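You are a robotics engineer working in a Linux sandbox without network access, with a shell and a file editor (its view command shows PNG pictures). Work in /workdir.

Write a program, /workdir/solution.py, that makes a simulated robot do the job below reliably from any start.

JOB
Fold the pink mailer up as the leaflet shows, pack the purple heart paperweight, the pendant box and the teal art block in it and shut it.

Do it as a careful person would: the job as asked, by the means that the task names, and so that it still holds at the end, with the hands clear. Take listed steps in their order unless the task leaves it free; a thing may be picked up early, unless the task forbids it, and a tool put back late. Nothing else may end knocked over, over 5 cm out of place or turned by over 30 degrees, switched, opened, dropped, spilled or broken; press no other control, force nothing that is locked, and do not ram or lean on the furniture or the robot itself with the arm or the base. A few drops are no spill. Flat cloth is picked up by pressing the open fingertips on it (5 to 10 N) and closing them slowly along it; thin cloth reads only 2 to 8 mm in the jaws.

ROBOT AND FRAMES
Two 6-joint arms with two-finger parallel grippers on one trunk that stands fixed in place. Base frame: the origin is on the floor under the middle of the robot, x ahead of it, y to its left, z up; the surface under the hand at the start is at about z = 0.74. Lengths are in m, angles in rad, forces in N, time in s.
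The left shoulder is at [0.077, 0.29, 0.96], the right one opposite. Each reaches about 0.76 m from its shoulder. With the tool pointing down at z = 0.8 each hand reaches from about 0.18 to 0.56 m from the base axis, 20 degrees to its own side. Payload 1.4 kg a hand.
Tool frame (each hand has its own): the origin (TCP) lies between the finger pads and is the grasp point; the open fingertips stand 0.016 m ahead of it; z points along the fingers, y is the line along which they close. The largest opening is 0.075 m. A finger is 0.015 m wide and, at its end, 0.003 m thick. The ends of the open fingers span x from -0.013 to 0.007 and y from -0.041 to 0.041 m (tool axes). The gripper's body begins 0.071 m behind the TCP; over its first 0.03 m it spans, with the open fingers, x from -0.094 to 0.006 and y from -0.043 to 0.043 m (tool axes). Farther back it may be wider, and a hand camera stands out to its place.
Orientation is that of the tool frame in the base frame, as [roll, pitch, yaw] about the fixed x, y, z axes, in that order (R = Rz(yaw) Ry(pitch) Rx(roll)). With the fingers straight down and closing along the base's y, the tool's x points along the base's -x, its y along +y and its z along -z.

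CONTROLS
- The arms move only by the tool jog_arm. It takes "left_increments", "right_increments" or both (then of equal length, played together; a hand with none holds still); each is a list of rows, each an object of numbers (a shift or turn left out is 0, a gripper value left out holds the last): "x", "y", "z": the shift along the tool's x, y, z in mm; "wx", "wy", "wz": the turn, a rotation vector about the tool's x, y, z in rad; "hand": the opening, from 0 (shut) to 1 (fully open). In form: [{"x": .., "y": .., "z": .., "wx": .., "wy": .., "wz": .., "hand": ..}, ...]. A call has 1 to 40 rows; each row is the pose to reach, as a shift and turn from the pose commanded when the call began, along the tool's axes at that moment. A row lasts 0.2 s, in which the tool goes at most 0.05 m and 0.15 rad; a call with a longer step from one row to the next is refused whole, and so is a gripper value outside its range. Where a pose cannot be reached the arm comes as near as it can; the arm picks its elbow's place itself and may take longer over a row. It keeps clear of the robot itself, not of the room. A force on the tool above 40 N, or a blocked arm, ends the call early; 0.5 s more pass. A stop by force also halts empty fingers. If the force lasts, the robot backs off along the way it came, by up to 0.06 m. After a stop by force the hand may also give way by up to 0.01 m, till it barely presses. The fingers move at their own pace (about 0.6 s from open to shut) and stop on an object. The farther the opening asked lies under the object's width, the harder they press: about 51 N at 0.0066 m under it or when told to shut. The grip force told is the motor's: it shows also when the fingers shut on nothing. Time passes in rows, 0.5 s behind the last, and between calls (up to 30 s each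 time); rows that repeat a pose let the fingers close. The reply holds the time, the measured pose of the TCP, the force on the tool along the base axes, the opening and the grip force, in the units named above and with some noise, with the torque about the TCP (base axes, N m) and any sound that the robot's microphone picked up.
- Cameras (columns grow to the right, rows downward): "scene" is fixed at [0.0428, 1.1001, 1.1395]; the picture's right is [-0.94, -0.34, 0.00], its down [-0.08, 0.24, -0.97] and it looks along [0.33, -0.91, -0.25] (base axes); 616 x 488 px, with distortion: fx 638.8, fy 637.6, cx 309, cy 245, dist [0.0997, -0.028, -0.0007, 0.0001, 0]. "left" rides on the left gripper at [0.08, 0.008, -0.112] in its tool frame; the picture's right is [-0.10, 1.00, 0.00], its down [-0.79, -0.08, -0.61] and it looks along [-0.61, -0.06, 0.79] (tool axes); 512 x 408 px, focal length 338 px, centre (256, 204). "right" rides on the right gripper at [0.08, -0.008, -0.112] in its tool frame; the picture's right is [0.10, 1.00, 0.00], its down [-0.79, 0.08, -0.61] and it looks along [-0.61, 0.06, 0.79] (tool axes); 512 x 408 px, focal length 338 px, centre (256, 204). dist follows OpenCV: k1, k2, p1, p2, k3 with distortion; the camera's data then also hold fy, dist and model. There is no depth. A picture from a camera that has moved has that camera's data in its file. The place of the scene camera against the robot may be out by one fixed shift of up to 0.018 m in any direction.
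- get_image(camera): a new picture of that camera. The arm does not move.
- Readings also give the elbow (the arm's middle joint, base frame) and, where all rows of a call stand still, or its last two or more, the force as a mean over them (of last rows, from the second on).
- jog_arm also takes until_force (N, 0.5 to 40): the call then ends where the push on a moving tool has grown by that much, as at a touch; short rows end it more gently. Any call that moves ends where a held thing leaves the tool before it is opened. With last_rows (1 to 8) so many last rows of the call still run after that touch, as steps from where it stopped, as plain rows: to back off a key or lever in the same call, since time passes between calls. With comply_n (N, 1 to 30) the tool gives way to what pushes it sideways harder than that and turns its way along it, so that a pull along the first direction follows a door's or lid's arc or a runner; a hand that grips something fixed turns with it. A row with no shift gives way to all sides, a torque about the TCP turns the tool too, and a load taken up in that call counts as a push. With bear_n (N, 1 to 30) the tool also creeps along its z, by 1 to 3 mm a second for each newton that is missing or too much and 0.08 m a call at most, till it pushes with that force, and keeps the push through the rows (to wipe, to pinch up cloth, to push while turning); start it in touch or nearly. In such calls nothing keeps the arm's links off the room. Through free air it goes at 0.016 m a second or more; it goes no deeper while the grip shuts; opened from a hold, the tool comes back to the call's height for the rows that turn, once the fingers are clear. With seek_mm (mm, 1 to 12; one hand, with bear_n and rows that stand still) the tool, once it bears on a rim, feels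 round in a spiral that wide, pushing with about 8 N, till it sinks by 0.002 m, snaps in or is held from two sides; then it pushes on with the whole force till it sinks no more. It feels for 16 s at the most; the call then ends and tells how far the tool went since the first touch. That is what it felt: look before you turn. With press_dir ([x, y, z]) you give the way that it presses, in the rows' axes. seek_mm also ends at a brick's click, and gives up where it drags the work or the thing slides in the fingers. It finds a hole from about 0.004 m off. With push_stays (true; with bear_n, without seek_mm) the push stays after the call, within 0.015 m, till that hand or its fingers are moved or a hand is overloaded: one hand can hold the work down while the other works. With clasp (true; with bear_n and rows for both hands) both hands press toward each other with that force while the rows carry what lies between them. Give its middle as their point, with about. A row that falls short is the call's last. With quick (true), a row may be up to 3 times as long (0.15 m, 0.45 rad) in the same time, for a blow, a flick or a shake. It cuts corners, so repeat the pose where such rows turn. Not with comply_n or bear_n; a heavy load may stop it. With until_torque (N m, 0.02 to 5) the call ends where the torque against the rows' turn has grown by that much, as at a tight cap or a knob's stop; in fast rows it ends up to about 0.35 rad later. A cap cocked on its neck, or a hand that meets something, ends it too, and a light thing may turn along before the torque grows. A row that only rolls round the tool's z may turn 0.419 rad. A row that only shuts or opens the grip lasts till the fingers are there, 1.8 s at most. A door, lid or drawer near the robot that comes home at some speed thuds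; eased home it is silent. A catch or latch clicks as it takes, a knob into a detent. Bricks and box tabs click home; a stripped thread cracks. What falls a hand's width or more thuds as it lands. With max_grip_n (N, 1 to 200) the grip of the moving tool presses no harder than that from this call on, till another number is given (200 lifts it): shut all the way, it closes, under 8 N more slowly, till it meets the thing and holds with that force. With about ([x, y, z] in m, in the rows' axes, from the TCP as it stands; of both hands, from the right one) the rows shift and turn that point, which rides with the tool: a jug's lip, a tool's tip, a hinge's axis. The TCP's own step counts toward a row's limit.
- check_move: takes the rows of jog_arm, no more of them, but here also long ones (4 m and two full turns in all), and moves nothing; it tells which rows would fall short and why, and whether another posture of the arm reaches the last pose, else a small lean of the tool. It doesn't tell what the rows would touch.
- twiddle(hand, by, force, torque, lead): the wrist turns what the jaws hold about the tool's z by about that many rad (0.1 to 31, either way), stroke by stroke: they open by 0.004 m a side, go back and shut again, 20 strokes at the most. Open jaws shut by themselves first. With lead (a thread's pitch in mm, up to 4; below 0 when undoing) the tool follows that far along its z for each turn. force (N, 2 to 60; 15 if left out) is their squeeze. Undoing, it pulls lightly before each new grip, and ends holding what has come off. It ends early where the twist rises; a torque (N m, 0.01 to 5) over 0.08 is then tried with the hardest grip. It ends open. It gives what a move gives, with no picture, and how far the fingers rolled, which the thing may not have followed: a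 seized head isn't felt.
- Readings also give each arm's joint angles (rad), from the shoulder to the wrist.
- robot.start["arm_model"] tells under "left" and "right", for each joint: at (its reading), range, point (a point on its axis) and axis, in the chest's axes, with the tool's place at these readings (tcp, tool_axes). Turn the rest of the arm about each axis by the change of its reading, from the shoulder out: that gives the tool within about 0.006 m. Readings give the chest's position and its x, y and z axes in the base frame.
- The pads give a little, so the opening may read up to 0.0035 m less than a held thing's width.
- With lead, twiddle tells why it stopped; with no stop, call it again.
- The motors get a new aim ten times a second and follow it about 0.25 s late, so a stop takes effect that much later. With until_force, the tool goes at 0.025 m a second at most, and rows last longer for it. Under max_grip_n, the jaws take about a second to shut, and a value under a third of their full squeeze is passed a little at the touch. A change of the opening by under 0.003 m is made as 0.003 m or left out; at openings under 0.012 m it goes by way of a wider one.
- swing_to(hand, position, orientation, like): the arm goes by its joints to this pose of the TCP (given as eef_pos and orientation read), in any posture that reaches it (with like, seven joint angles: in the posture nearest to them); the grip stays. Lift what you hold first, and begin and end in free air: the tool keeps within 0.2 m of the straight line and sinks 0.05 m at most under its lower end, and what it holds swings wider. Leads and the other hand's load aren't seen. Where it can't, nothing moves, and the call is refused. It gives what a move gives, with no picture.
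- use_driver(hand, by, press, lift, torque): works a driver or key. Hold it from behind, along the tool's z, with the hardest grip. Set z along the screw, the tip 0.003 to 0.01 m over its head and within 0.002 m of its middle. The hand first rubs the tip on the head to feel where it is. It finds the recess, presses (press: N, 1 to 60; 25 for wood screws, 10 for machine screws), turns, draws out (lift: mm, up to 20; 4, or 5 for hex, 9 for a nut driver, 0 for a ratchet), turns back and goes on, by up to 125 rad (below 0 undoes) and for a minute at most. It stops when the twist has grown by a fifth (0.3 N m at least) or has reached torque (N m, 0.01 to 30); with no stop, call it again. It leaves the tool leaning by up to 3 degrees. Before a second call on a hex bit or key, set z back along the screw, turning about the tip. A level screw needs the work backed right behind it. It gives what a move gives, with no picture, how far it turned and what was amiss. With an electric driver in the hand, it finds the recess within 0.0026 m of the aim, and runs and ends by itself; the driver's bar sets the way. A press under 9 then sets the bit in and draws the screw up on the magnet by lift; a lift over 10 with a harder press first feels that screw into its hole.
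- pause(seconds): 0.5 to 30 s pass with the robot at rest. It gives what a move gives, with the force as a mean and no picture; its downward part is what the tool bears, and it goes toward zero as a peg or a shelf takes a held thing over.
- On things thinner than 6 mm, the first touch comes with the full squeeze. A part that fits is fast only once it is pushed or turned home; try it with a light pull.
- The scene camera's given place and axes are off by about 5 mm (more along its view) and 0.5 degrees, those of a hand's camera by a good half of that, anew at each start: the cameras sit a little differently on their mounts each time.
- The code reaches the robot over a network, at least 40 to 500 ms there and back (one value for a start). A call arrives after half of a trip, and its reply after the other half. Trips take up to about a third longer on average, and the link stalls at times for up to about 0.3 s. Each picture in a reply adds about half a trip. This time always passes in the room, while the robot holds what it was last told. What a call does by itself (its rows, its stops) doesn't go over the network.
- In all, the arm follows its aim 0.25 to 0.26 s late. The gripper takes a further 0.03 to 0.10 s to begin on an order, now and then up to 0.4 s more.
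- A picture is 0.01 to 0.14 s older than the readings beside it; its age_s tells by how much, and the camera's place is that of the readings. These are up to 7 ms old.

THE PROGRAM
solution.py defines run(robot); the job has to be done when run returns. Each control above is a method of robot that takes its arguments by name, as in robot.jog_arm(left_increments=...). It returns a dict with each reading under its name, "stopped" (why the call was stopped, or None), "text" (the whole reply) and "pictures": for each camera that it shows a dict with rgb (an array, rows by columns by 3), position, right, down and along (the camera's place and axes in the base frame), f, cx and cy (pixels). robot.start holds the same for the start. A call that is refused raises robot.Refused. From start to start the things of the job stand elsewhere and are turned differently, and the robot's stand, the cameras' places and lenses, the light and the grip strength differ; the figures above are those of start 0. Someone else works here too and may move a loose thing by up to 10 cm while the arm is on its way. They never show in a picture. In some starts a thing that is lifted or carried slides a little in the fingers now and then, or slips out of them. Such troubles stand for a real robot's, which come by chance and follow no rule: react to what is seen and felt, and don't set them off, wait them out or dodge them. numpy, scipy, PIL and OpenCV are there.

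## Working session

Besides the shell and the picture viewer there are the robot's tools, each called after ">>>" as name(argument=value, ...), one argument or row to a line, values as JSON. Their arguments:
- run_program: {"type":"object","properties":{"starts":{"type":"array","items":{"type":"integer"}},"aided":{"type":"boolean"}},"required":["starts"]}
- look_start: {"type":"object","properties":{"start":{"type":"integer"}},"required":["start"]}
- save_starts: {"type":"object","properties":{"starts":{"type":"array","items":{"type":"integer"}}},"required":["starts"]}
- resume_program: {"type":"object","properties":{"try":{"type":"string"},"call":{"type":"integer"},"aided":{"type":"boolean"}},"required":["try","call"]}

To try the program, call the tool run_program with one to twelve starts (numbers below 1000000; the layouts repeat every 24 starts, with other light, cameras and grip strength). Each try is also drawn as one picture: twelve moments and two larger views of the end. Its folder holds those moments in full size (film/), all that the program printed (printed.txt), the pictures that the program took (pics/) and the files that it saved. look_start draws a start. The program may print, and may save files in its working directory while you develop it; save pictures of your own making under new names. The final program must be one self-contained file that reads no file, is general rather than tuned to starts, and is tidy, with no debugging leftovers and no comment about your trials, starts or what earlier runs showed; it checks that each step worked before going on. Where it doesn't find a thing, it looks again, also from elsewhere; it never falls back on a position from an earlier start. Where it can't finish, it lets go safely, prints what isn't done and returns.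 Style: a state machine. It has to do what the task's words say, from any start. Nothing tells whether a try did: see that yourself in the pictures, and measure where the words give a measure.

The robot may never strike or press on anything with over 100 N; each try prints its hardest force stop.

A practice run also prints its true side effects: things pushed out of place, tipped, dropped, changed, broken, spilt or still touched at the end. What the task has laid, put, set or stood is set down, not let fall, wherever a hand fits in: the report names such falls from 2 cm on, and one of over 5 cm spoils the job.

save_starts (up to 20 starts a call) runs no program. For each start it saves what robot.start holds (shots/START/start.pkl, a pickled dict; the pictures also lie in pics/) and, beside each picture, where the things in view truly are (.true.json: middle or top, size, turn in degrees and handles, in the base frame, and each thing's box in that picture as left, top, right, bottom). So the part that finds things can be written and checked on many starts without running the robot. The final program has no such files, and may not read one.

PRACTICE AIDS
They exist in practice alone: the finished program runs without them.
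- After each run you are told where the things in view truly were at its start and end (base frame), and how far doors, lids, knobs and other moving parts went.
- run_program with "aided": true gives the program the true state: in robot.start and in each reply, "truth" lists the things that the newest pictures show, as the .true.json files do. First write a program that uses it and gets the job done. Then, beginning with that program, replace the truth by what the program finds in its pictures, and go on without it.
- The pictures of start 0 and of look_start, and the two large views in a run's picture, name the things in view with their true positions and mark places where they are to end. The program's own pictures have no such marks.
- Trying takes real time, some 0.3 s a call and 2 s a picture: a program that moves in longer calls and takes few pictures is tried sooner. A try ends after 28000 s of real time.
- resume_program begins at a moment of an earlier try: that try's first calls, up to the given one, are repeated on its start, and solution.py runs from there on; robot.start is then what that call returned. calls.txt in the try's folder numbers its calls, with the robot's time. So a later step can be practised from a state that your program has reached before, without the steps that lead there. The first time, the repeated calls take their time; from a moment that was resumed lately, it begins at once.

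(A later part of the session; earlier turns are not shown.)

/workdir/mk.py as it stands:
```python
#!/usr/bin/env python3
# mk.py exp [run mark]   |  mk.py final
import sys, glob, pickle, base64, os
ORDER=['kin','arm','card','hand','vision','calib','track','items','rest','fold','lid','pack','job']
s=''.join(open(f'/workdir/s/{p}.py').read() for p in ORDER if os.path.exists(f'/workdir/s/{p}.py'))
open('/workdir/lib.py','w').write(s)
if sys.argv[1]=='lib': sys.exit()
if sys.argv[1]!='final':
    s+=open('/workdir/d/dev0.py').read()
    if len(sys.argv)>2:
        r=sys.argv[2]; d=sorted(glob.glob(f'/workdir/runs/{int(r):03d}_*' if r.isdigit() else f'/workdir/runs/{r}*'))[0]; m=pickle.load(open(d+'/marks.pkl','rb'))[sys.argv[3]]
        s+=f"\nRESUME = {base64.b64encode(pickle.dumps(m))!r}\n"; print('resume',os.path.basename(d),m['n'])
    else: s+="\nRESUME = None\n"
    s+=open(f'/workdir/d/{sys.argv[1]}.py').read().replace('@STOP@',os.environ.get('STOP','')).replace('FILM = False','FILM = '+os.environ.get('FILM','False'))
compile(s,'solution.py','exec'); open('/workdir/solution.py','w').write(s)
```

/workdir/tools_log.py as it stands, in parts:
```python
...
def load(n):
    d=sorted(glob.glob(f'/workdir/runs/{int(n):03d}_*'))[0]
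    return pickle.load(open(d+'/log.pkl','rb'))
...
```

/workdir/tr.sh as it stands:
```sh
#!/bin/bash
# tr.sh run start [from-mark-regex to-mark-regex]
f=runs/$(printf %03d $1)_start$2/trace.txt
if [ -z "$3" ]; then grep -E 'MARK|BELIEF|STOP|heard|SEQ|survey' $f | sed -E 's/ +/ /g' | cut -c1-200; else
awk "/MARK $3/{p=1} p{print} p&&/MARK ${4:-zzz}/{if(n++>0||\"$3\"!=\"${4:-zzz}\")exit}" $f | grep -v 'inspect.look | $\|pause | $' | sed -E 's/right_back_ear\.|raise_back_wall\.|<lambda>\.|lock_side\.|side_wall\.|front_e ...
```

```bash
cd /workdir; for k in 0 6 8; do W=250 ./tr.sh 78 $k shut_lid1 end | grep -v '| $' | grep -v 'rest\|withdraw' | sed -E 's/(purp|pend|teal)=\([^)]*\) ?//g' | cut -c1-175; done
```

```text
MARK shut_lid1 452
 453 940 borne_on | |r [ 83 -14 86] d[-1 -2 2] g60.1/0 F2
 454 942 borne_on | |r [ 84 -12 65] d[0 0 1] g60.1/0 F3
 455 943 borne_on.bear | |r [ 81 -12 65] d[-3 0 1] g60.1/0 F16
 456 945 borne_on.bear | |r [ 80 -12 66] d[-4 0 2] g60.1/0 F18
 457 949 shut | |l [ 1 54 187] d[ 1 -2 4] g48.9/0 F1
 458 957 shut | lid=65 tuck=116 wR=112 |l [ 1 -26 84] d[1 3 5] g33.4/2 F5
 459 960 shut | lid=80 tuck=98 wR=96 |l [ 6 -41 67] d[ 6 14 12] g68.3/1 F8
 460 961 shut | |l [ 6 -40 66] d[ 6 15 11] g68.5/1 F9
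 461 963 shut | |l [-74 -62 105] d[-1 0 -3] g68.0/0 F1
 463 968 borne_on | |r [134 -32 133] d[ 0 0 -1] g60.1/0 F1
 # BELIEF [423. 0. -89.] lid=82 topR=82 innerR=98 wingR=99 topL=81 innerL=97 wingL=140 tip=0 [[400, 27, -179, 'P'], [452, -22, 95, 'P'], [405, -28, -4, 'P']] cpu 4
MARK shut_lid2 467
 468 981 borne_on | |r [ 83 -14 85] d[-1 -2 1] g61.3/0 F1
 469 982 borne_on | |r [ 83 -13 66] d[-1 -1 2] g61.3/0 F3
 470 984 borne_on.bear | |r [ 81 -12 65] d[-3 0 1] g61.3/0 F15
 471 985 borne_on.bear | |r [ 80 -12 65] d[-4 0 1] g61.3/0 F19
 472 987 borne_on | |r [100 -12 76] d[-1 0 1] g61.3/0 F0
 473 989 borne_on | |r [ 84 -12 88] d[-1 0 2] g61.3/0 F1
 474 990 borne_on | |r [ 85 -13 65] d[ 0 -1 0] g61.3/0 F3
 475 992 borne_on.bear | |r [ 84 -13 65] d[-1 -1 0] g61.3/0 F17
 476 993 borne_on.bear | |r [ 83 -13 65] d[-2 -1 0] g61.3/0 F19
 477 1000 shut | |l [ -1 -39 70] d[-1 -2 0] g42.0/0 F2
 478 1008 shut | |l [ 0 -18 89] d[ 0 11 10] g35.7/0 F3
 479 1013 shut | lid=82 |l [ 0 -37 67] d[ 0 -1 0] g41.8/0 F1
 # BELIEF [424. -0. -89.] lid=84 topR=82 innerR=98 wingR=122 topL=81 innerL=97 wingL=141 tip=0 [[400, 27, -179, 'P'], [452, -22, 95, 'P'], [405, -28, -4, 'P']] cpu 5
MARK end 491
MARK shut_lid1 425
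 426 854 borne_on | |r [ 83 -11 83] d[-1 1 -1] g59.8/0 F2
 427 856 borne_on | |r [ 83 -12 65] d[-1 0 1] g59.8/0 F4
 428 857 borne_on.bear | |r [ 82 -14 66] d[-2 -2 2] g59.8/0 F15
 429 858 borne_on.bear | M=418,-3,-92,t0 |r [ 81 -14 65] d[-3 -2 1] g59.8/0 F18
 430 862 shut | |l [ 0 59 189] d[ 0 -1 2] g50.0/0 F1
 431 868 shut | lid=54 wR=115 tuck=116 M=420,-2,-91,t0 STOP stopped in row 27 (left hand): the held thing left the tool; the commanded pose is now the measured one
 433 870 shut.renew.swing | M=420,-3,-91,t0 |l [ 2 -23 99] d[0 0 0] g32.6/4 F2
 # BELIEF [413. 31. -90.] lid=30 tuck=60 front earR=94 topR=77 innerR=105 wingR=97 topL=81 innerL=98 wingL=103 tip=0 [[395, 28, 89, 'P'], [450, -27, -90, 'P'], [399, -27, 9, '
MARK shut_lid2 445
 446 896 borne_on | M=414,30,-91,t0 |r [ 83 -12 85] d[-1 0 1] g59.8/0 F1
 447 897 borne_on | |r [ 83 -12 65] d[-1 0 1] g59.8/0 F4
 448 898 borne_on.bear | |r [ 82 -14 65] d[-2 -2 1] g59.8/0 F16
 449 900 borne_on.bear | |r [ 82 -14 65] d[-2 -2 1] g59.8/0 F17
 450 905 shut | |l [ 1 -4 160] d[ 1 -1 3] g51.0/0 F1
 451 913 shut | tL=91 lid=67 wR=109 tuck=116 |l [ 0 -25 81] d[0 4 2] g34.5/9 F6
 452 916 shut | lid=82 wR=98 tuck=97 |l [ 5 -42 65] d[ 5 13 10] g68.3/1 F9
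 453 918 shut | |l [ 5 -42 64] d[ 5 13 10] g68.3/1 F7
 454 919 shut | |l [-76 -62 106] d[-3 0 -1] g68.2/0 F1
 456 924 borne_on | |r [134 -32 132] d[ 0 0 -2] g59.8/0 F2
 # BELIEF [415. 31. -91.] lid=84 front earR=94 topR=77 innerR=105 wingR=124 topL=81 innerL=98 wingL=104 tip=0 [[395, 28, 89, 'P'], [450, -27, -90, 'P'], [399, -27, 9, 'P']] cp
MARK end 460
MARK shut_lid1 450
 451 842 borne_on | |r [ 84 -12 86] d[0 0 2] g59.8/0 F2
 452 844 borne_on | |r [ 84 -12 64] d[0 0 0] g59.8/0 F3
 453 845 borne_on.bear | |r [ 82 -16 64] d[-2 -4 0] g59.8/0 F15
 454 846 borne_on.bear | |r [ 81 -17 64] d[-3 -5 0] g59.8/0 F17
 455 850 shut | |l [ 0 59 188] d[ 0 -1 3] g49.0/0 F1
 456 858 shut | lid=59 tuck=116 wR=116 M=433,-10,-91,t0 |l [ 4 -23 91] d[ 4 6 12] g34.3/5 F11
 457 861 shut | tuck=95 wR=119 |l [ 14 -25 82] d[14 30 27] g67.0/2 F15
 458 863 shut | |l [ 14 -25 82] d[14 30 27] g67.2/3 F16
 459 864 shut | lid=51 tuck=68 wR=112 M=430,-9,-89,t0 |l [-69 -54 113] d[4 8 5] g66.7/1 F4
 461 869 borne_on | wR=97 M=430,-8,-89,t0 |r [133 -32 133] d[-1 0 -1] g59.8/0 F1
 # BELIEF [412. -11. -89.] lid=32 tuck=64 topR=81 innerR=99 wingR=98 front earL=94 wingL=100 tip=0 [[397, 25, -176, 'P'], [448, -36, -89, 'P'], [398, -31, -2, 'P']] cpu 4
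MARK shut_lid2 465
 466 880 borne_on | |r [ 83 -13 86] d[-1 -1 2] g59.8/0 F1
 467 882 borne_on | |r [ 85 -12 64] d[1 0 0] g59.8/0 F2
 468 883 borne_on.bear | |r [ 81 -15 63] d[-3 -3 -1] g59.9/1 F14
 469 884 borne_on.bear | |r [ 81 -16 63] d[-3 -4 -1] g59.9/1 F20
 470 889 shut | |l [ 0 -7 154] d[ 0 -1 2] g49.7/0 F1
 471 898 shut | lid=65 tuck=114 wR=117 M=431,-8,-89,t0 |l [ -2 -22 84] d[-2 7 4] g33.4/2 F5
 472 900 shut | lid=92 tuck=88 wR=97 |l [ 0 -53 56] d[0 2 1] g67.8/0 F6
 473 902 shut | |l [ 0 -53 56] d[0 2 1] g67.9/0 F7
 474 903 shut | tL=93 |l [-73 -61 106] d[-1 1 -1] g67.8/0 F1
 476 908 borne_on | M=432,-8,-89,t0 |r [134 -32 131] d[ 0 0 -3] g59.8/0 F1
 # BELIEF [417. -9. -89.] topR=81 innerR=99 wingR=98 front earL=94 wingL=100 tip=0 [[397, 25, -176, 'P'], [448, -36, -89, 'P'], [398, -31, -2, 'P']] cpu 4
MARK end 480
```

```bash
cd /workdir && cat tmp/i5.py; ./py mk.py lib; ./py tmp/i5.py 78:4:pack.reach_for:1 78:9:pack.reach_for:1 78:5:peek:0 78:5:peek:1 78:5:pack.reach_for:1 78:5:pack.reach_for:2; W=220 ./tr.sh 78 5 pack_heart1 find_things_to_pack4 | grep -v '| $' | grep -v 'rest\|park' | head -60
```

```text
from ld import *
ims=[]; items=make_items()
for a in sys.argv[1:]:
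  r,k,w,i=a.split(':'); t=Try(r,k); n=t.where(w)[int(i)]
  v=t.view(n); m=t.mailer(n); im=t.bgr(n).copy()
  for it in items:
      c,T=it.seen_in(v,m); print(k,n,it.name[:4],round(c,2), None if T is None else np.round(place_of(T)/[.001,.001,DEG]),end=' | ')
      if T is not None: outline(im,v,it,T,(0,255,255))
  print(); ims+=[im, np.dstack([((it.evidence(v)+1)*127).astype('u1') for it in items])]
mont(ims,4,'tmp/m1.png',.8)
4 337 purp 0.0 None | 4 337 pend 0.43 [634. 208.  63.] | 4 337 teal 0.0 None | 
9 333 purp 0.0 None | 9 333 pend 0.44 [609. 203.  81.] | 9 333 teal 0.0 None | 
5 351 purp 0.72 [384.  42.   6.] | 5 351 pend 0.05 [361. -24.  72.] | 5 351 teal 0.0 None | 
5 395 purp 0.79 [386.  38.   2.] | 5 395 pend 0.91 [423. -12.   2.] | 5 395 teal 0.3 [374. -26.   0.] | 
5 361 purp 0.0 None | 5 361 pend 0.66 [599. 192.  12.] | 5 361 teal 0.0 None | 
5 379 purp 0.0 None | 5 379 pend 0.0 None | 5 379 teal 0.78 [ 410. -360.   80.] | 
MARK pack_heart1 331
 335 609 pack.reach_for | |l [-284 63 70] d[0 1 2] g74.5/0 F2
 337 611 pack.carry | |l [-284 90 5] d[-1 -2 1] g74.5/0 F1
 338 613 pack.carry.grip | |l [-284 92 5] d[-1 0 1] g46.9/42 F2
 339 618 pack.carry purp=(387, 32, 825, -47.0, 1) | |l [-31 -20 81] d[1 0 3] g46.9/42 F2
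 340 620 pack.carry purp=(386, 34, 775, -47.0, 1) | |l [-32 -21 31] d[ 0 -1 2] g46.9/42 F1
 341 622 pack.carry.set_down purp=(386, 34, 755, -47.0, 1) | |l [-33 -21 11] d[-1 -1 2] g46.9/43 F1
 342 623 pack.carry.set_down purp=(386, 34, 751, -47.0, 1) | M=411,8,-92,t0 |l [-33 -21 7] d[-1 0 2] g46.9/43 F2
 343 624 carry.set_down.release.grip | M=410,8,-92,t0 |l [-33 -21 6] d[-1 -1 1] g54.9/0 F1
 344 626 pack.carry.set_down.release | |l [-31 -32 31] d[ 1 1 -1] g54.9/0 F2
 345 627 pack.carry.set_down.release | |l [-30 -65 103] d[ 2 0 -2] g54.9/0 F1
 # BELIEF [405. 8. -92.] front=94 topR=80 innerR=98 front earL=85 tip=1 [None, [594, 198, -168], [411, -361, 78]] cpu 1
MARK find_things_to_pack2 349
 350 635 search.peek | |l [-100 -14 215] d[0 1 0] g74.9/0 F2
 # BELIEF [406. 10. -92.] front=94 topR=80 innerR=98 front earL=85 tip=1 [[384, 42, 6, 'P'], [593, 200, 13], [411, -361, 78]] cpu 1
MARK pack_pendant1 356
 360 646 pack.reach_for | |l [-242 171 56] d[-1 1 2] g74.9/0 F1
 362 648 pack.carry | |l [-184 189 9] d[1 1 5] g74.9/0 F1
 363 650 pack.carry.grip | |l [-185 189 8] d[0 1 4] g53.2/40 F1
 364 658 pack.carry pend=(408, -11, 822, -1.0, 1) | |l [20 9 79] d[-3 -2 1] g53.2/40 F1
 365 659 pack.carry pend=(422, -13, 773, -1.0, 1) | |l [21 24 29] d[-2 -1 0] g53.2/40 F2
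 366 661 pack.carry.set_down pend=(427, -14, 753, -1.0, 1) | |l [21 29 10] d[-2 -1 1] g53.2/40 F2
 367 662 pack.carry.set_down pend=(428, -15, 751, -1.0, 1) | M=411,7,-92,t0 |l [23 30 7] d[0 0 2] g53.2/40 F2
 368 663 carry.set_down.release.grip | |l [23 30 7] d[0 0 2] g62.3/0 F1
 369 665 pack.carry.set_down.release | |l [24 10 25] d[ 1 1 -1] g62.3/0 F2
 370 666 pack.carry.set_down.release | |l [ 25 -47 83] d[2 1 0] g62.3/0 F2
 # BELIEF [407. 8. -92.] front=94 topR=80 innerR=98 front earL=85 tip=1 [[384, 42, 6, 'P'], [433, -16, 178, 'P'], [411, -361, 78]] cpu 1
MARK pack_teal1 374
 378 677 pack.reach_for | |r [364 -11 70] d[1 1 2] g74.5/0 F3
 380 679 pack.carry | |r [369 15 4] d[1 0 0] g74.5/0 F1
 381 681 pack.carry.grip | |r [368 16 4] d[0 1 0] g44.4/42 F0
 382 686 pack.carry teal=(390, -19, 823, -93.0, 0) | |r [ 27 -15 80] d[0 1 2] g44.4/42 F2
 383 688 pack.carry teal=(386, -21, 775, -93.0, 0) | |r [ 28 -21 31] d[ 1 -1 2] g44.4/42 F2
 384 690 pack.carry.set_down teal=(386, -20, 767, -93.0, 1) | STOP stopped in row 6 (right hand): the force on the tool changed by as much as was asked; the commanded pose now lies on the row's line, as far along as the 
 386 691 carry.set_down.renew.swing | |r [ 28 -20 23] d[0 0 1] g44.1/42 F1
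 387 692 carry.set_down.release.grip teal=(384, -20, 759, -92.0, 22) | |r [ 28 -20 23] d[0 0 0] g52.2/0 F0
 388 694 pack.carry.set_down.release | |r [ 27 -32 48] d[-1 1 -2] g52.2/0 F2
 389 695 pack.carry.set_down.release | |r [ 27 -66 120] d[-1 -1 -3] g52.2/0 F1
 # BELIEF [406. 8. -91.] front=94 topR=80 innerR=98 front earL=85 tip=1 [[384, 42, 6, 'P'], [433, -16, 178, 'P'], None] cpu 1
MARK find_things_to_pack3 393
 394 703 search.peek | |l [-99 -17 215] d[ 1 -2 0] g74.9/0 F2
 397 708 search.peek | |r [101 -16 215] d[ 1 -1 0] g74.9/0 F3
 # BELIEF [406. 8. -92.] front=94 topR=80 innerR=98 front earL=85 tip=1 [[384, 42, 6, 'P'], [433, -16, 178, 'P'], None] cpu 2
MARK find_things_to_pack4 423
```

View /workdir/tmp/m1.png

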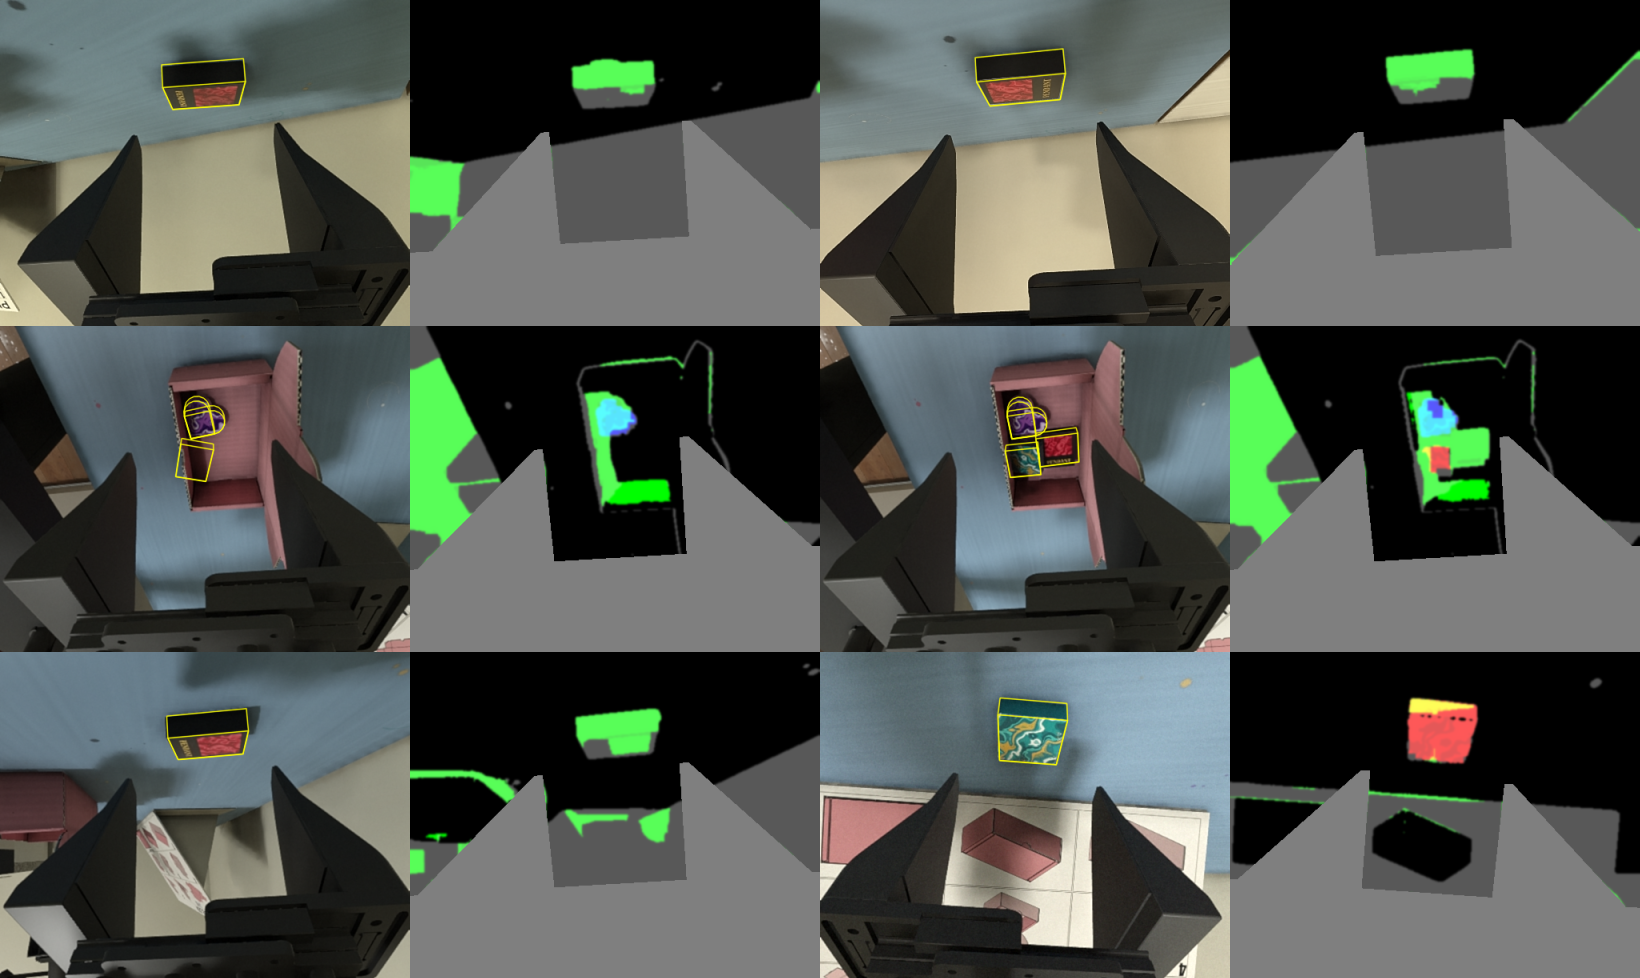

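```bash
cd /workdir && ./py - <<'EOF'
import json,glob
for k in (0,3):
  seen=set()
  for f in glob.glob(f'shots/{k}/pics/*.true.json'):
    for t in json.load(open(f))['things']:
        if t['name'] in('pink mailer inside','pink mailer','pendant box','purple heart paperweight','teal art block') and t['name'] not in seen: seen.add(t['name']); print(t)
EOF
W=200 ./tr.sh 78 7 roll_left_side1 roll_left_side3 | grep -v '| $' | grep -v 'rest\|park' | head -75
```

```text
{'name': 'pink mailer', 'centre': [0.405, -0.06, 0.741], 'size': [0.176, 0.103, 0.003], 'yaw': -68.0, 'tilt': 0, 'foot_top_z': [0.74, 0.743], 'box': [311, 274, 370, 303]}
{'name': 'purple heart paperweight', 'centre': [0.484, 0.293, 0.748], 'size': [0.055, 0.05, 0.016], 'yaw': 101.0, 'tilt': 0, 'foot_top_z': [0.74, 0.756], 'box': [204, 335, 239, 358]}
{'name': 'pink mailer inside', 'top': [0.408, -0.058, 0.743], 'size': [0.132, 0.076], 'yaw': -68.0}
{'name': 'pendant box', 'centre': [0.691, 0.121, 0.748], 'size': [0.045, 0.055, 0.016], 'yaw': 87.0, 'tilt': 0, 'foot_top_z': [0.74, 0.756], 'box': [144, 287, 184, 306]}
{'name': 'teal art block', 'centre': [0.436, -0.408, 0.748], 'size': [0.045, 0.045, 0.016], 'yaw': 35.0, 'tilt': 0, 'foot_top_z': [0.74, 0.756], 'box': [357, 236, 380, 248]}
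{'name': 'pink mailer', 'centre': [0.361, 0.044, 0.741], 'size': [0.176, 0.103, 0.003], 'yaw': -92.0, 'tilt': 0, 'foot_top_z': [0.74, 0.743], 'box': [260, 287, 335, 325]}
{'name': 'purple heart paperweight', 'centre': [0.343, 0.293, 0.748], 'size': [0.055, 0.05, 0.016], 'yaw': 135.0, 'tilt': 0, 'foot_top_z': [0.74, 0.756], 'box': [260, 345, 294, 369]}
{'name': 'pink mailer inside', 'top': [0.365, 0.044, 0.743], 'size': [0.132, 0.076], 'yaw': -92.0}
{'name': 'pendant box', 'centre': [0.487, 0.288, 0.748], 'size': [0.045, 0.055, 0.016], 'yaw': 123.0, 'tilt': 0, 'foot_top_z': [0.74, 0.756], 'box': [166, 337, 207, 362]}
{'name': 'teal art block', 'centre': [0.431, -0.193, 0.748], 'size': [0.045, 0.045, 0.016], 'yaw': 40.0, 'tilt': 0, 'foot_top_z': [0.74, 0.756], 'box': [280, 256, 306, 270]}
MARK roll_left_side1 281
 282 591 pinch | |r [ 85 -35 78] d[ 0 -1 1] g35.0/0 F1
 283 593 pinch | |r [86 9 36] d[ 1 -1 0] g35.0/0 F2
 284 595 pinch.grip | M=417,6,-89,t0 |r [85 9 36] d[ 0 -1 0] g8.8/37 F1
 285 599 roll | |l [-238 -11 14] d[-1 1 0] g0.0/38 F1
 286 600 roll | M=416,5,-88,t7 |r [90 10 36] d[0 0 0] g8.8/37 F3
 287 602 roll | M=417,5,-88,t7 |l [-196 -13 14] d[ 0 -1 -1] g0.0/38 F1
 288 604 roll | oL=8 tL=4 iL=4 M=417,5,-89,t1 |r [84 11 36] d[-1 1 0] g8.8/37 F14
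 289 607 roll | oL=81 tL=7 iL=6 M=418,5,-89,t1 |l [-93 -13 108] d[-2 -1 -2] g0.0/38 F2
 290 612 roll | oL=90 tL=90 iL=73 beL=93 feL=90 M=418,5,-89,t0 |l [-80 -6 25] d[4 6 8] g20.0/11 F18
 291 614 seat.squeeze | tL=70 iL=110 beL=90 M=418,4,-89,t0 |l [-82 -6 26] d[0 6 0] g8.5/34 F1
 293 618 seat | |l [-83 -6 26] d[1 6 0] g8.5/34 F3
 294 620 seat | |l [-83 -6 26] d[1 6 0] g8.5/33 F2
 295 621 seat | |l [-83 -6 26] d[1 6 0] g8.5/34 F2
 296 623 seat | M=419,4,-89,t0 STOP stopped in row 4 (left hand): the force on the tool changed by as much as was asked; the commanded pose now lies on the row's line, as far along as the tool got
 298 625 seat.renew.swing | |l [-84 -6 26] d[0 0 0] g8.5/34 F1
 299 626 seat.free | |l [-84 -6 26] d[0 0 0] g8.5/34 F1
 300 627 seat.free.grip | iL=96 |l [-84 -6 26] d[0 0 0] g28.8/1 F1
 301 629 seat.free | oL=52 tL=50 iL=65 M=418,5,-88,t0 |l [-83 -39 86] d[ 0 0 -2] g28.5/0 F2
 302 634 borne_on | |l [-75 -16 84] d[ 1 -1 2] g19.5/0 F2
 303 636 borne_on | tL=52 iL=68 |l [-74 -15 65] d[2 0 2] g19.5/0 F4
 304 637 borne_on.bear | tL=48 iL=73 |l [-73 -18 64] d[ 3 -3 2] g19.5/0 F19
 305 638 borne_on.bear | beL=92 feL=93 |l [-73 -18 64] d[ 3 -3 2] g19.5/0 F18
 306 640 seat.pause | beL=94 feL=95
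 307 642 borne_on | iL=65 B=90 |l [-127 -35 131] d[-1 0 -2] g19.5/0 F2
 308 648 seat | oL=14 tL=78 iL=85 beL=92 feL=92 M=426,-4,-91,t1 |l [-89 -14 27] d[-7 -2 1] g39.8/0 F3
 309 650 seat.squeeze | tL=68 iL=87 feL=89 M=424,2,-91,t1 |l [-83 -14 26] d[-1 -2 0] g2.0/52 F3
 310 652 seat.squeeze.pause | M=424,1,-91,t1
 311 654 seat | |l [-84 -14 26] d[ 0 -2 0] g2.7/10 F3
 312 656 seat | tR=80 oL=12 tL=57 iL=78 M=424,1,-90,t1 |l [-83 -10 13] d[1 2 4] g2.7/12 F15
 313 657 seat.free | M=424,2,-90,t1 |l [-83 -10 14] d[0 0 1] g2.7/11 F2
 314 658 seat.free.grip | oL=13 tL=46 iL=63 |l [-82 -10 13] d[0 0 0] g22.7/0 F1
 315 660 seat.free | F=91 oL=21 iL=61 M=424,2,-90,t0 |l [-82 -43 73] d[ 1 0 -2] g22.7/0 F1
 316 665 borne_on | M=423,3,-90,t0 |l [-75 -16 84] d[ 1 -1 2] g19.8/0 F1
 317 666 borne_on | |l [-77 -17 60] d[-1 -2 -2] g19.8/0 F2
 318 668 borne_on.bear | iR=101 oL=19 feL=85 |l [-78 -19 58] d[-2 -4 -4] g19.5/0 F13
 319 669 borne_on.bear | |l [-77 -21 58] d[-1 -6 -4] g19.5/0 F19
 321 673 borne_on | M=421,3,-90,t0 |l [-127 -35 130] d[-1 0 -2] g19.8/0 F1
 322 678 seat | oL=14 tL=45 M=421,4,-89,t0 |l [-83 -14 27] d[-1 -2 1] g39.8/0 F1
 323 680 seat.squeeze | oL=21 feL=90 M=421,3,-89,t0 |l [-84 -13 26] d[-2 -1 0] g2.0/52 F2
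 325 684 seat | |l [-84 -13 26] d[ 0 -1 0] g2.7/9 F2
 326 686 seat | |l [-84 -13 26] d[ 0 -1 0] g2.7/9 F2
 327 688 seat | |l [-83 -12 11] d[1 0 2] g3.0/5 F8
 328 689 seat.free | |l [-84 -12 11] d[-1 0 0] g3.0/6 F2
 329 690 seat.free.grip | oL=16 tL=42 iL=59 |l [-83 -12 11] d[0 0 1] g22.7/0 F1
 330 692 seat.free | oL=21 |l [-82 -44 71] d[ 1 0 -2] g23.0/0 F1
 331 696 borne_on | M=420,3,-89,t0 |l [-75 -15 83] d[1 0 1] g20.0/0 F2
 332 698 borne_on | |l [-77 -17 61] d[-1 -2 -2] g20.0/0 F0
 333 700 borne_on.bear | oL=19 feL=93 |l [-78 -20 58] d[-2 -5 -4] g19.8/0 F14
 334 701 borne_on.bear | |l [-77 -22 58] d[-1 -7 -4] g19.8/0 F18
 336 705 borne_on | |l [-127 -35 131] d[-1 0 -2] g20.0/0 F2
 337 710 seat | oL=15 |l [-83 -13 26] d[-1 -1 0] g39.8/0 F1
 338 711 seat.free | |l [-83 -13 26] d[0 0 0] g39.8/0 F1
 339 713 seat.free | |l [-82 -45 86] d[ 1 0 -2] g40.0/0 F2
 341 717 free | |r [88 12 36] d[0 0 0] g8.8/38 F1
 342 718 free.grip | |r [88 12 36] d[1 0 0] g28.8/0 F0
 343 720 free | |r [ 85 -39 83] d[-2 1 0] g28.8/0 F1
 # BELIEF [414. -3. -90.] front=94 topR=77 innerR=101 front earL=94 back earL=93 outerL=20 topL=59 innerL=43 tip=0 [[294, 239, -155], [597, 222, 76], [304, -312, -143]] cpu 5
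MARK roll_left_side2 347
 348 733 pinch | |r [ 84 -35 77] d[-1 -1 0] g35.0/0 F1
 349 734 pinch | |r [87 9 36] d[ 2 -1 0] g35.0/0 F2
 350 736 pinch.grip | tR=78 M=420,6,-89,t0 |r [86 10 37] d[1 0 1] g8.8/38 F2
 351 741 roll | iR=102 |l [-238 -12 14] d[-1 0 0] g0.0/38 F1
 352 742 roll | M=420,5,-89,t6 |r [90 11 37] d[1 1 1] g8.8/37 F4
 353 744 roll | M=420,5,-89,t7 |l [-196 -14 14] d[ 1 -2 -1] g0.0/38 F1
 354 746 roll | M=421,5,-89,t0 |r [85 13 38] d[0 3 2] g8.8/38 F13
 355 749 roll | M=421,6,-89,t0 |l [-92 -15 110] d[ 0 -3 0] g0.0/39 F2
 356 754 roll | |l [-84 -12 17] d[0 0 0] g18.0/0 F1
 357 755 seat.squeeze | feL=90 M=421,6,-89,t1 |l [-85 -12 21] d[-3 0 -5] g2.2/52 F5
 359 759 seat | M=422,6,-89,t2 |l [-86 -12 22] d[-2 0 -4] g2.7/8 F4
 360 761 seat | M=421,6,-89,t0 |l [-85 -12 11] d[-1 0 2] g3.0/9 F12
 361 762 seat.free | |l [-86 -12 12] d[-1 0 0] g2.7/8 F1
 362 764 seat.free.grip | oL=18 tL=40 iL=57 |l [-86 -12 11] d[0 0 0] g22.7/0 F1
 363 766 seat.free | oL=21 |l [-86 -44 72] d[-1 -1 -2] g22.7/0 F2
 364 770 borne_on | |l [-76 -16 82] d[ 0 -1 0] g19.8/0 F0
```

```bash
cd /workdir && sed -n 1,95p s/vision.py; for k in 0 4 5 6 8 9; do grep -E "seat|heard" runs/078_start$k/trace.txt | grep -v "free\|pause" | sed -E 's/ +/ /g; s/lock_side\.|side_wall\.//g; s/M=[^ ]* //' | awk '{printf "%s;", $0}' | sed -E 's/[0-9]+ [0-9]+ seat//g; s/d\[[^]]*\]//g; s/(fe|be)[LR]=[0-9]+ //g' | cut -c1-620; echo; done
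```

```text
FINGER = np.array([(5, 0, 16), (5, 3, 16), (6, 0, -60), (6, 24, -58), (-15, 0, 0), (-95, 0, -52), (-95, 20, -60)]) / 1000
PALM = np.array([(x, y, z) for x in (-94, 8) for y in (-75, 75) for z in (-60, -85)]) / 1000
CELL = .005
GRID = np.stack(np.meshgrid(np.arange(-.1, 1., CELL), np.arange(-.65, .65, CELL), [TABLE]), -1)[:, :, 0]


def chroma(rgb):
    """Logarithms of red over green and of green over blue."""
    logs = np.log(cv2.GaussianBlur(rgb.astype('f4'), (0, 0), 1.) + 3)
    return logs[..., :2] - logs[..., 1:]


def colour_cast(picture):
    """How far a camera's colours are off, judged by the blue table top."""
    off = chroma(picture['rgb']) - [-.15, -.07]
    table = (np.abs(off).max(2) < .1) & (picture['rgb'].max(2) > 80)
    return np.median(off[table], 0) if table.sum() > 2000 else np.zeros(2)


class View:
    """A picture of a hand camera, with the joint readings at which it was taken."""

    def __init__(self, picture, arm):
        self.arm, self.gap = arm, arm.gap
        self.f, self.centre = picture['f'], np.array([picture['cx'], picture['cy']])
        axes = Rot.from_matrix(np.array([picture['right'], picture['down'], picture['along']]).T).as_matrix()
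        self.q = arm.chain.ik(pose(axes, picture['position']) @ inv(MOUNT[arm.side]), arm.q)[0]
        self.sag = arm.sag(self.q)
        self.rgb = cv2.GaussianBlur(picture['rgb'].astype('f4'), (0, 0), .7)
        self.red, self.yellow = np.moveaxis(chroma(picture['rgb']) - arm.cast, 2, 0)
        self.bright = self.rgb.max(2)
        self.pink = (self.red > .17) & (self.red < 1.1) & (self.yellow > -.13) & (self.yellow < .1 + .2 * self.red) & (self.bright > 45)
        self.blue = (self.red < -.04) & (self.red > -.33) & (self.yellow < .05) & (self.yellow > -.25) & (self.bright > 45)
        self.foreign = ~self.pink & (self.bright > 45) & ((self.red < .06) | (self.yellow > .25 + .2 * self.red))

    def free(self):
        """Where the camera sees past its own gripper."""
        mask = np.ones(self.bright.shape, 'u1')
        for part in [PALM] + [(FINGER + [0, self.gap / 2, 0]) * [1, sign, 1] for sign in (1, -1)]:
            cv2.fillConvexPoly(mask, cv2.convexHull(self.pixels(apply(inv(self.arm.mount()), part)).astype('i4')), 0)
        return cv2.erode(mask, np.ones((5, 5))) > 0

    def camera(self, error=None):
        return self.arm.tool(self.q, error, self.sag) @ self.arm.mount(error)

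    def pixels(self, points):
        """Pixels of points in the camera's frame."""
        return points[..., :2] / np.maximum(points[..., 2:], 1e-3) * self.f + self.centre

    def project(self, points):
        return self.pixels(apply(inv(self.camera()), points))

    def from_above(self, image, height=0.):
        """An image of this view, laid out on the table's grid as it would lie at this height."""
        local = apply(inv(self.camera()), GRID + height * UP)
        return (sample(image.astype('f4'), self.pixels(local)) * (local[..., 2] > .05)).astype('f4')


def sample(image, pixels, outside=0.):
    return map_coordinates(image, [pixels[..., 1], pixels[..., 0]], order=1, cval=outside, output=float)


def find_blank(view):
    """Rough place (x, y, yaw) of the flat blank on the table, and how well it matches."""
    half, evidence = 56, view.from_above(view.pink.astype('f4') - view.blue)
    best = (-np.inf, None)
    for yaw in np.arange(0, 360, 4) * DEG:
        shape = np.zeros((2 * half + 1,) * 2, 'u1')
        for panel in PANELS.values():
            corners = panel[3] @ rot([0, 0, yaw])[:2, :2].T / CELL + half
            cv2.fillPoly(shape, [np.round(corners).astype('i4')], 1)
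        kernel = 2. * shape - cv2.dilate(shape, np.ones((11, 11)))
        score = cv2.filter2D(evidence, -1, kernel.astype('f4'), borderType=cv2.BORDER_CONSTANT) / shape.sum()
        if score.max() > best[0]:
            best = score.max(), np.r_[GRID.reshape(-1, 3)[score.argmax(), :2], yaw]
    return best[1], best[0]


def rim_edges(view, T, reach):
    """Where the picture turns from pink to table, across the rim of the blank at T in the camera's frame."""
    at = view.pixels(apply(T, RIM))
    along = view.pixels(apply(T, RIM + np.cross([0, 0, .001], RIM_NORMAL))) - at
    across = np.c_[along[:, 1], -along[:, 0]] / (np.linalg.norm(along, axis=1)[:, None] + 1e-9)
    across *= np.sign(((view.pixels(apply(T, RIM + .001 * RIM_NORMAL)) - at) * across).sum(1))[:, None]
    steps = np.arange(-reach - 3, reach + 3.1, .5)
    probes = at[:, None] + steps[:, None] * across[:, None]
    redness = sample(view.rgb[..., 0] - view.rgb[..., 2], probes)
    framed = (sample(view.pink.astype('f4'), probes[:, :-12]) > .5) & (sample(view.blue.astype('f4'), probes[:, 12:]) > .5)
    drop = (redness[:, 4:-8] - redness[:, 8:-4]) * framed
    steps = steps[6:-6]
    k = np.clip(np.argmax(drop * np.exp(-.5 * (steps / reach) ** 2), 1), 1, len(steps) - 2)
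    a, b, c = (drop[np.arange(len(k)), k + d] for d in (-1, 0, 1))
    good = (a > 0) & (c > 0) & (b >= a) & (b >= c) & (b > 8)
 .squeeze | tR=69 iR=111 |r [83 -8 25]  g8.4/51 F2;  | |r [84 -9 25]  g9.0/8 F2;  | tR=83 iR=97 heard: click |r [84 -8 11]  g9.5/4 F7; .squeeze | iL=110 tL=70 |l [-84 -9 27]  g8.4/47 F3;  | |l [-85 -9 27]  g9.2/8 F2;  | iL=95 tL=85 heard: click |l [-84 -8 12]  g9.5/4 F6;

 .squeeze | tR=69 iR=111 |r [ 82 -11 23]  g8.3/57 F3;  | |r [ 83 -12 24]  g9.1/10 F4;  | tR=81 iR=100 F=87 heard: click |r [ 83 -11 11]  g9.4/6 F8; .squeeze | iL=86 tL=80 |l [-78 -8 28]  g16.6/42 F5; .squeeze | iL=111 tL=69 |l [-82 -9 28]  g8.6/46 F1;  | |l [-84 -8 28]  g9.1/9 F1;  | iL=96 tL=85 heard: click |l [-84 -6 12]  g9.4/5 F8;

 .squeeze | tR=71 iR=109 |r [ 81 -11 26]  g8.4/51 F2;  | |r [ 82 -11 26]  g9.1/9 F2;  | tR=83 iR=98 F=88 heard: click |r [ 82 -10 13]  g9.5/5 F8; .squeeze | iL=110 tL=70 |l [-82 -9 28]  g8.4/53 F1;  | |l [-84 -9 27]  g9.1/9 F2;  | iL=94 tL=86 heard: click |l [-84 -8 13]  g9.5/6 F9;

 .squeeze | tR=69 iR=111 |r [ 84 -10 24]  g8.3/59 F3;  | |r [ 85 -11 24]  g9.2/10 F3;  | |r [ 85 -11 24]  g9.2/10 F2;  | F=87 tR=81 iR=99 heard: click |r [ 84 -10 12]  g9.4/6 F8; .squeeze | tL=70 iL=110 |l [-82 -8 27]  g8.3/60 F3;  | |l [-84 -8 28]  g9.2/10 F1;  | |l [-84 -8 28]  g9.2/10 F1;  | |l [-84 -8 28]  g9.2/11 F1;  | tL=85 iL=96 heard: click |l [-83 -6 13]  g9.4/6 F8;

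 .squeeze | |r [ 86 -11 24]  g8.5/57 F4;  | |r [ 87 -11 24]  g9.2/9 F3;  | F=88 tR=82 iR=99 heard: click |r [ 85 -11 10]  g9.4/5 F7; .squeeze | iL=111 tL=69 |l [-82 -9 28]  g8.4/57 F2;  | |l [-83 -8 27]  g9.1/10 F2;  | iL=96 tL=84 heard: click |l [-83 -8 13]  g9.4/6 F9;

 .squeeze | tR=69 iR=111 |r [82 -7 26]  g8.4/54 F2;  | |r [83 -7 26]  g9.0/9 F2;  | F=88 tR=83 iR=97 heard: click STOP stopped in row 5 (right hand): the force on the tool changed by as much as was asked; the commanded pose now lies on the row's line, as far along as the tool got; .renew.swing | ; .renew.swing | |r [84 -7 18]  g9.3/6 F1; .squeeze | tL=69 iL=111 |l [-83 -9 28]  g8.4/54 F4;  | |l [-84 -9 27]  g9.0/9 F1;  | tL=85 iL=96 heard: click |l [-85 -7 12]  g9.3/6 F8;
```

```bash
cd /workdir; wc -l s/*.py; cat s/lid.py
```

```text
  170 s/arm.py
   88 s/calib.py
  114 s/card.py
  274 s/fold.py
  143 s/hand.py
  122 s/items.py
  138 s/job.py
  111 s/kin.py
   78 s/lid.py
  231 s/pack.py
   36 s/rest.py
  126 s/track.py
  149 s/vision.py
 1780 total


class Closer(Folder):
    """The moves that shut the folded mailer. One hand bears on a side wall meanwhile."""

    def wing(self, hand):
        """Turn a wing in with the wrist, then squeeze it against the lid so that its crease sets."""
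        name, h = 'wing' + hand.tag, hand.sign

        def on_wing(angle):
            return self.mailer.panel(name, {name: angle}) @ hand_pose(mm(h * 103, 167.4, 1.5), [-h * np.sin(55 * DEG), -np.cos(55 * DEG), 0], h * UP)

        def astride(x, y):
            return self.mailer.panel('lid') @ hand_pose(mm(h * x, 155, 53 - y), [-h * np.sin(62 * DEG), -np.cos(62 * DEG), 0], h * UP)

        with self.borne_on(self.other(hand)):
            first = self.mailer.angles[name]
            if first < 45:
                hand.go(shift(mm(0, -40, 0)) @ drawn_back(on_wing(first), .075), gap=.037)
                hand.pinch(on_wing(first), .037, 30)
                hand.follow([on_wing(a) for a in np.r_[sweep(first, 108, 7), 108, sweep(108, 60, 8)]])
                hand.let_go(.022, .04)
            hand.go(shift(mm(0, 0, 10)) @ astride(135, 10), astride(115, 41), gap=.036)
            hand.go(astride(48, 41), speed=.06)
            hand.follow([astride(48, y) for y in (43, 45, 47, 47)], 0., max_grip_n=12)
            self.rig.pause(3)
            hand.follow([astride(48, y) for y in (45, 43, 41, 41)], .036)
            hand.go(astride(130, 41), speed=.08)
            hand.go(astride(150, 0))

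    def crease_tuck(self):
        """Take the tuck flap by its edge and turn it forward with the wrist, while the lid leans back."""
        def at(angles):
            return self.mailer.panel('tuck', dict(zip(('lid', 'tuck'), angles))) @ hand_pose(
                mm(-25, 238, 1.5), [np.cos(48 * DEG), -np.sin(48 * DEG), 0], -UP)

        first, most, last = (self.mailer.angles['lid'], self.mailer.angles['tuck']), (-38, 116), (4, 70)
        with self.borne_on(self.right):
            self.left.pinch(at(first), .04, 30, .05)
            self.left.follow([at(angles) for angles in np.linspace(first, most, 18)])
            self.rig.pause(10)
            self.left.follow([at(angles) for angles in np.linspace(most, last, 7)])
            self.left.let_go(.024, .05)
            self.left.rest()

    def shut(self):
        """Straddle the tuck flap's crease: one finger bends the flap in behind the front wall, the other presses the lid home."""
        def tips(lid, tuck):
            return [tip_on(name, self.mailer, 0, y, 0, {'lid': lid, 'tuck': tuck}) for name, y in (('lid', 182), ('tuck', 238))]

        def at(point, finger, slope, gap):
            turn = rot(X * slope)
            return hand_pose(point, turn @ lean(X, 54), turn @ Y, TIP + [0, finger * gap / 2, 0])

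        def leading(angles):
            on_lid, on_tuck = tips(*angles)
            span = on_lid - on_tuck
            slope, gap = max(np.arctan2(span[2], span[1]), -5 * DEG), np.linalg.norm(span)
            levers = [(tips(*(angles + step))[1] - on_tuck)[1:] / DEG for step in np.eye(2)]
            moments = np.clip((angles - first) / 35, 0, 1) * [.17, .13]
            return at(on_tuck, -1, slope, gap), gap, np.r_[0, np.linalg.solve(levers, moments)]

        hand = self.left
        first = lid, tuck = np.array([self.mailer.angles['lid'], self.mailer.angles['tuck']])
        stops = [first, (np.clip(lid + 4, 30, 48), tuck + 6), (47, max(tuck + 8, 88)), (50, 104), (52, 114), (61, 113), (68, 108)]
        poses, gaps, pushes = zip(*[leading(angles) for a, b in zip(stops, stops[1:]) for angles in np.linspace(a, b, 6, endpoint=False)])
        lids = np.r_[68, 68, 69, np.linspace(70, 91, 8)]
        opening = np.interp(lids, [68, 76], [gaps[-1] + .006, .068])
        with self.borne_on(self.right, 84, -12, .06):
            hand.go(shift(.012 * UP) @ drawn_back(poses[0], .1), shift(.012 * UP) @ poses[0], gap=gaps[0])
            hand.follow(poses, gaps, pushes, max_grip_n=12)
            if np.linalg.norm(hand.where() - apply(poses[-1], TIP)) > .014:
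                hand.follow(poses[::-2], gaps[::-2])
                raise Failure('the lid jams')
            hand.follow([at(tips(a, 90)[0], 1, np.interp(a, [68, 80], [30, 8]) * DEG, gap) for a, gap in zip(lids, opening)], opening, -4 * UP)
            hand.follow([hand.goal] * 3, pushes=-6 * UP)
            hand.go(drawn_back(hand.goal, .09))
            hand.rest()
```

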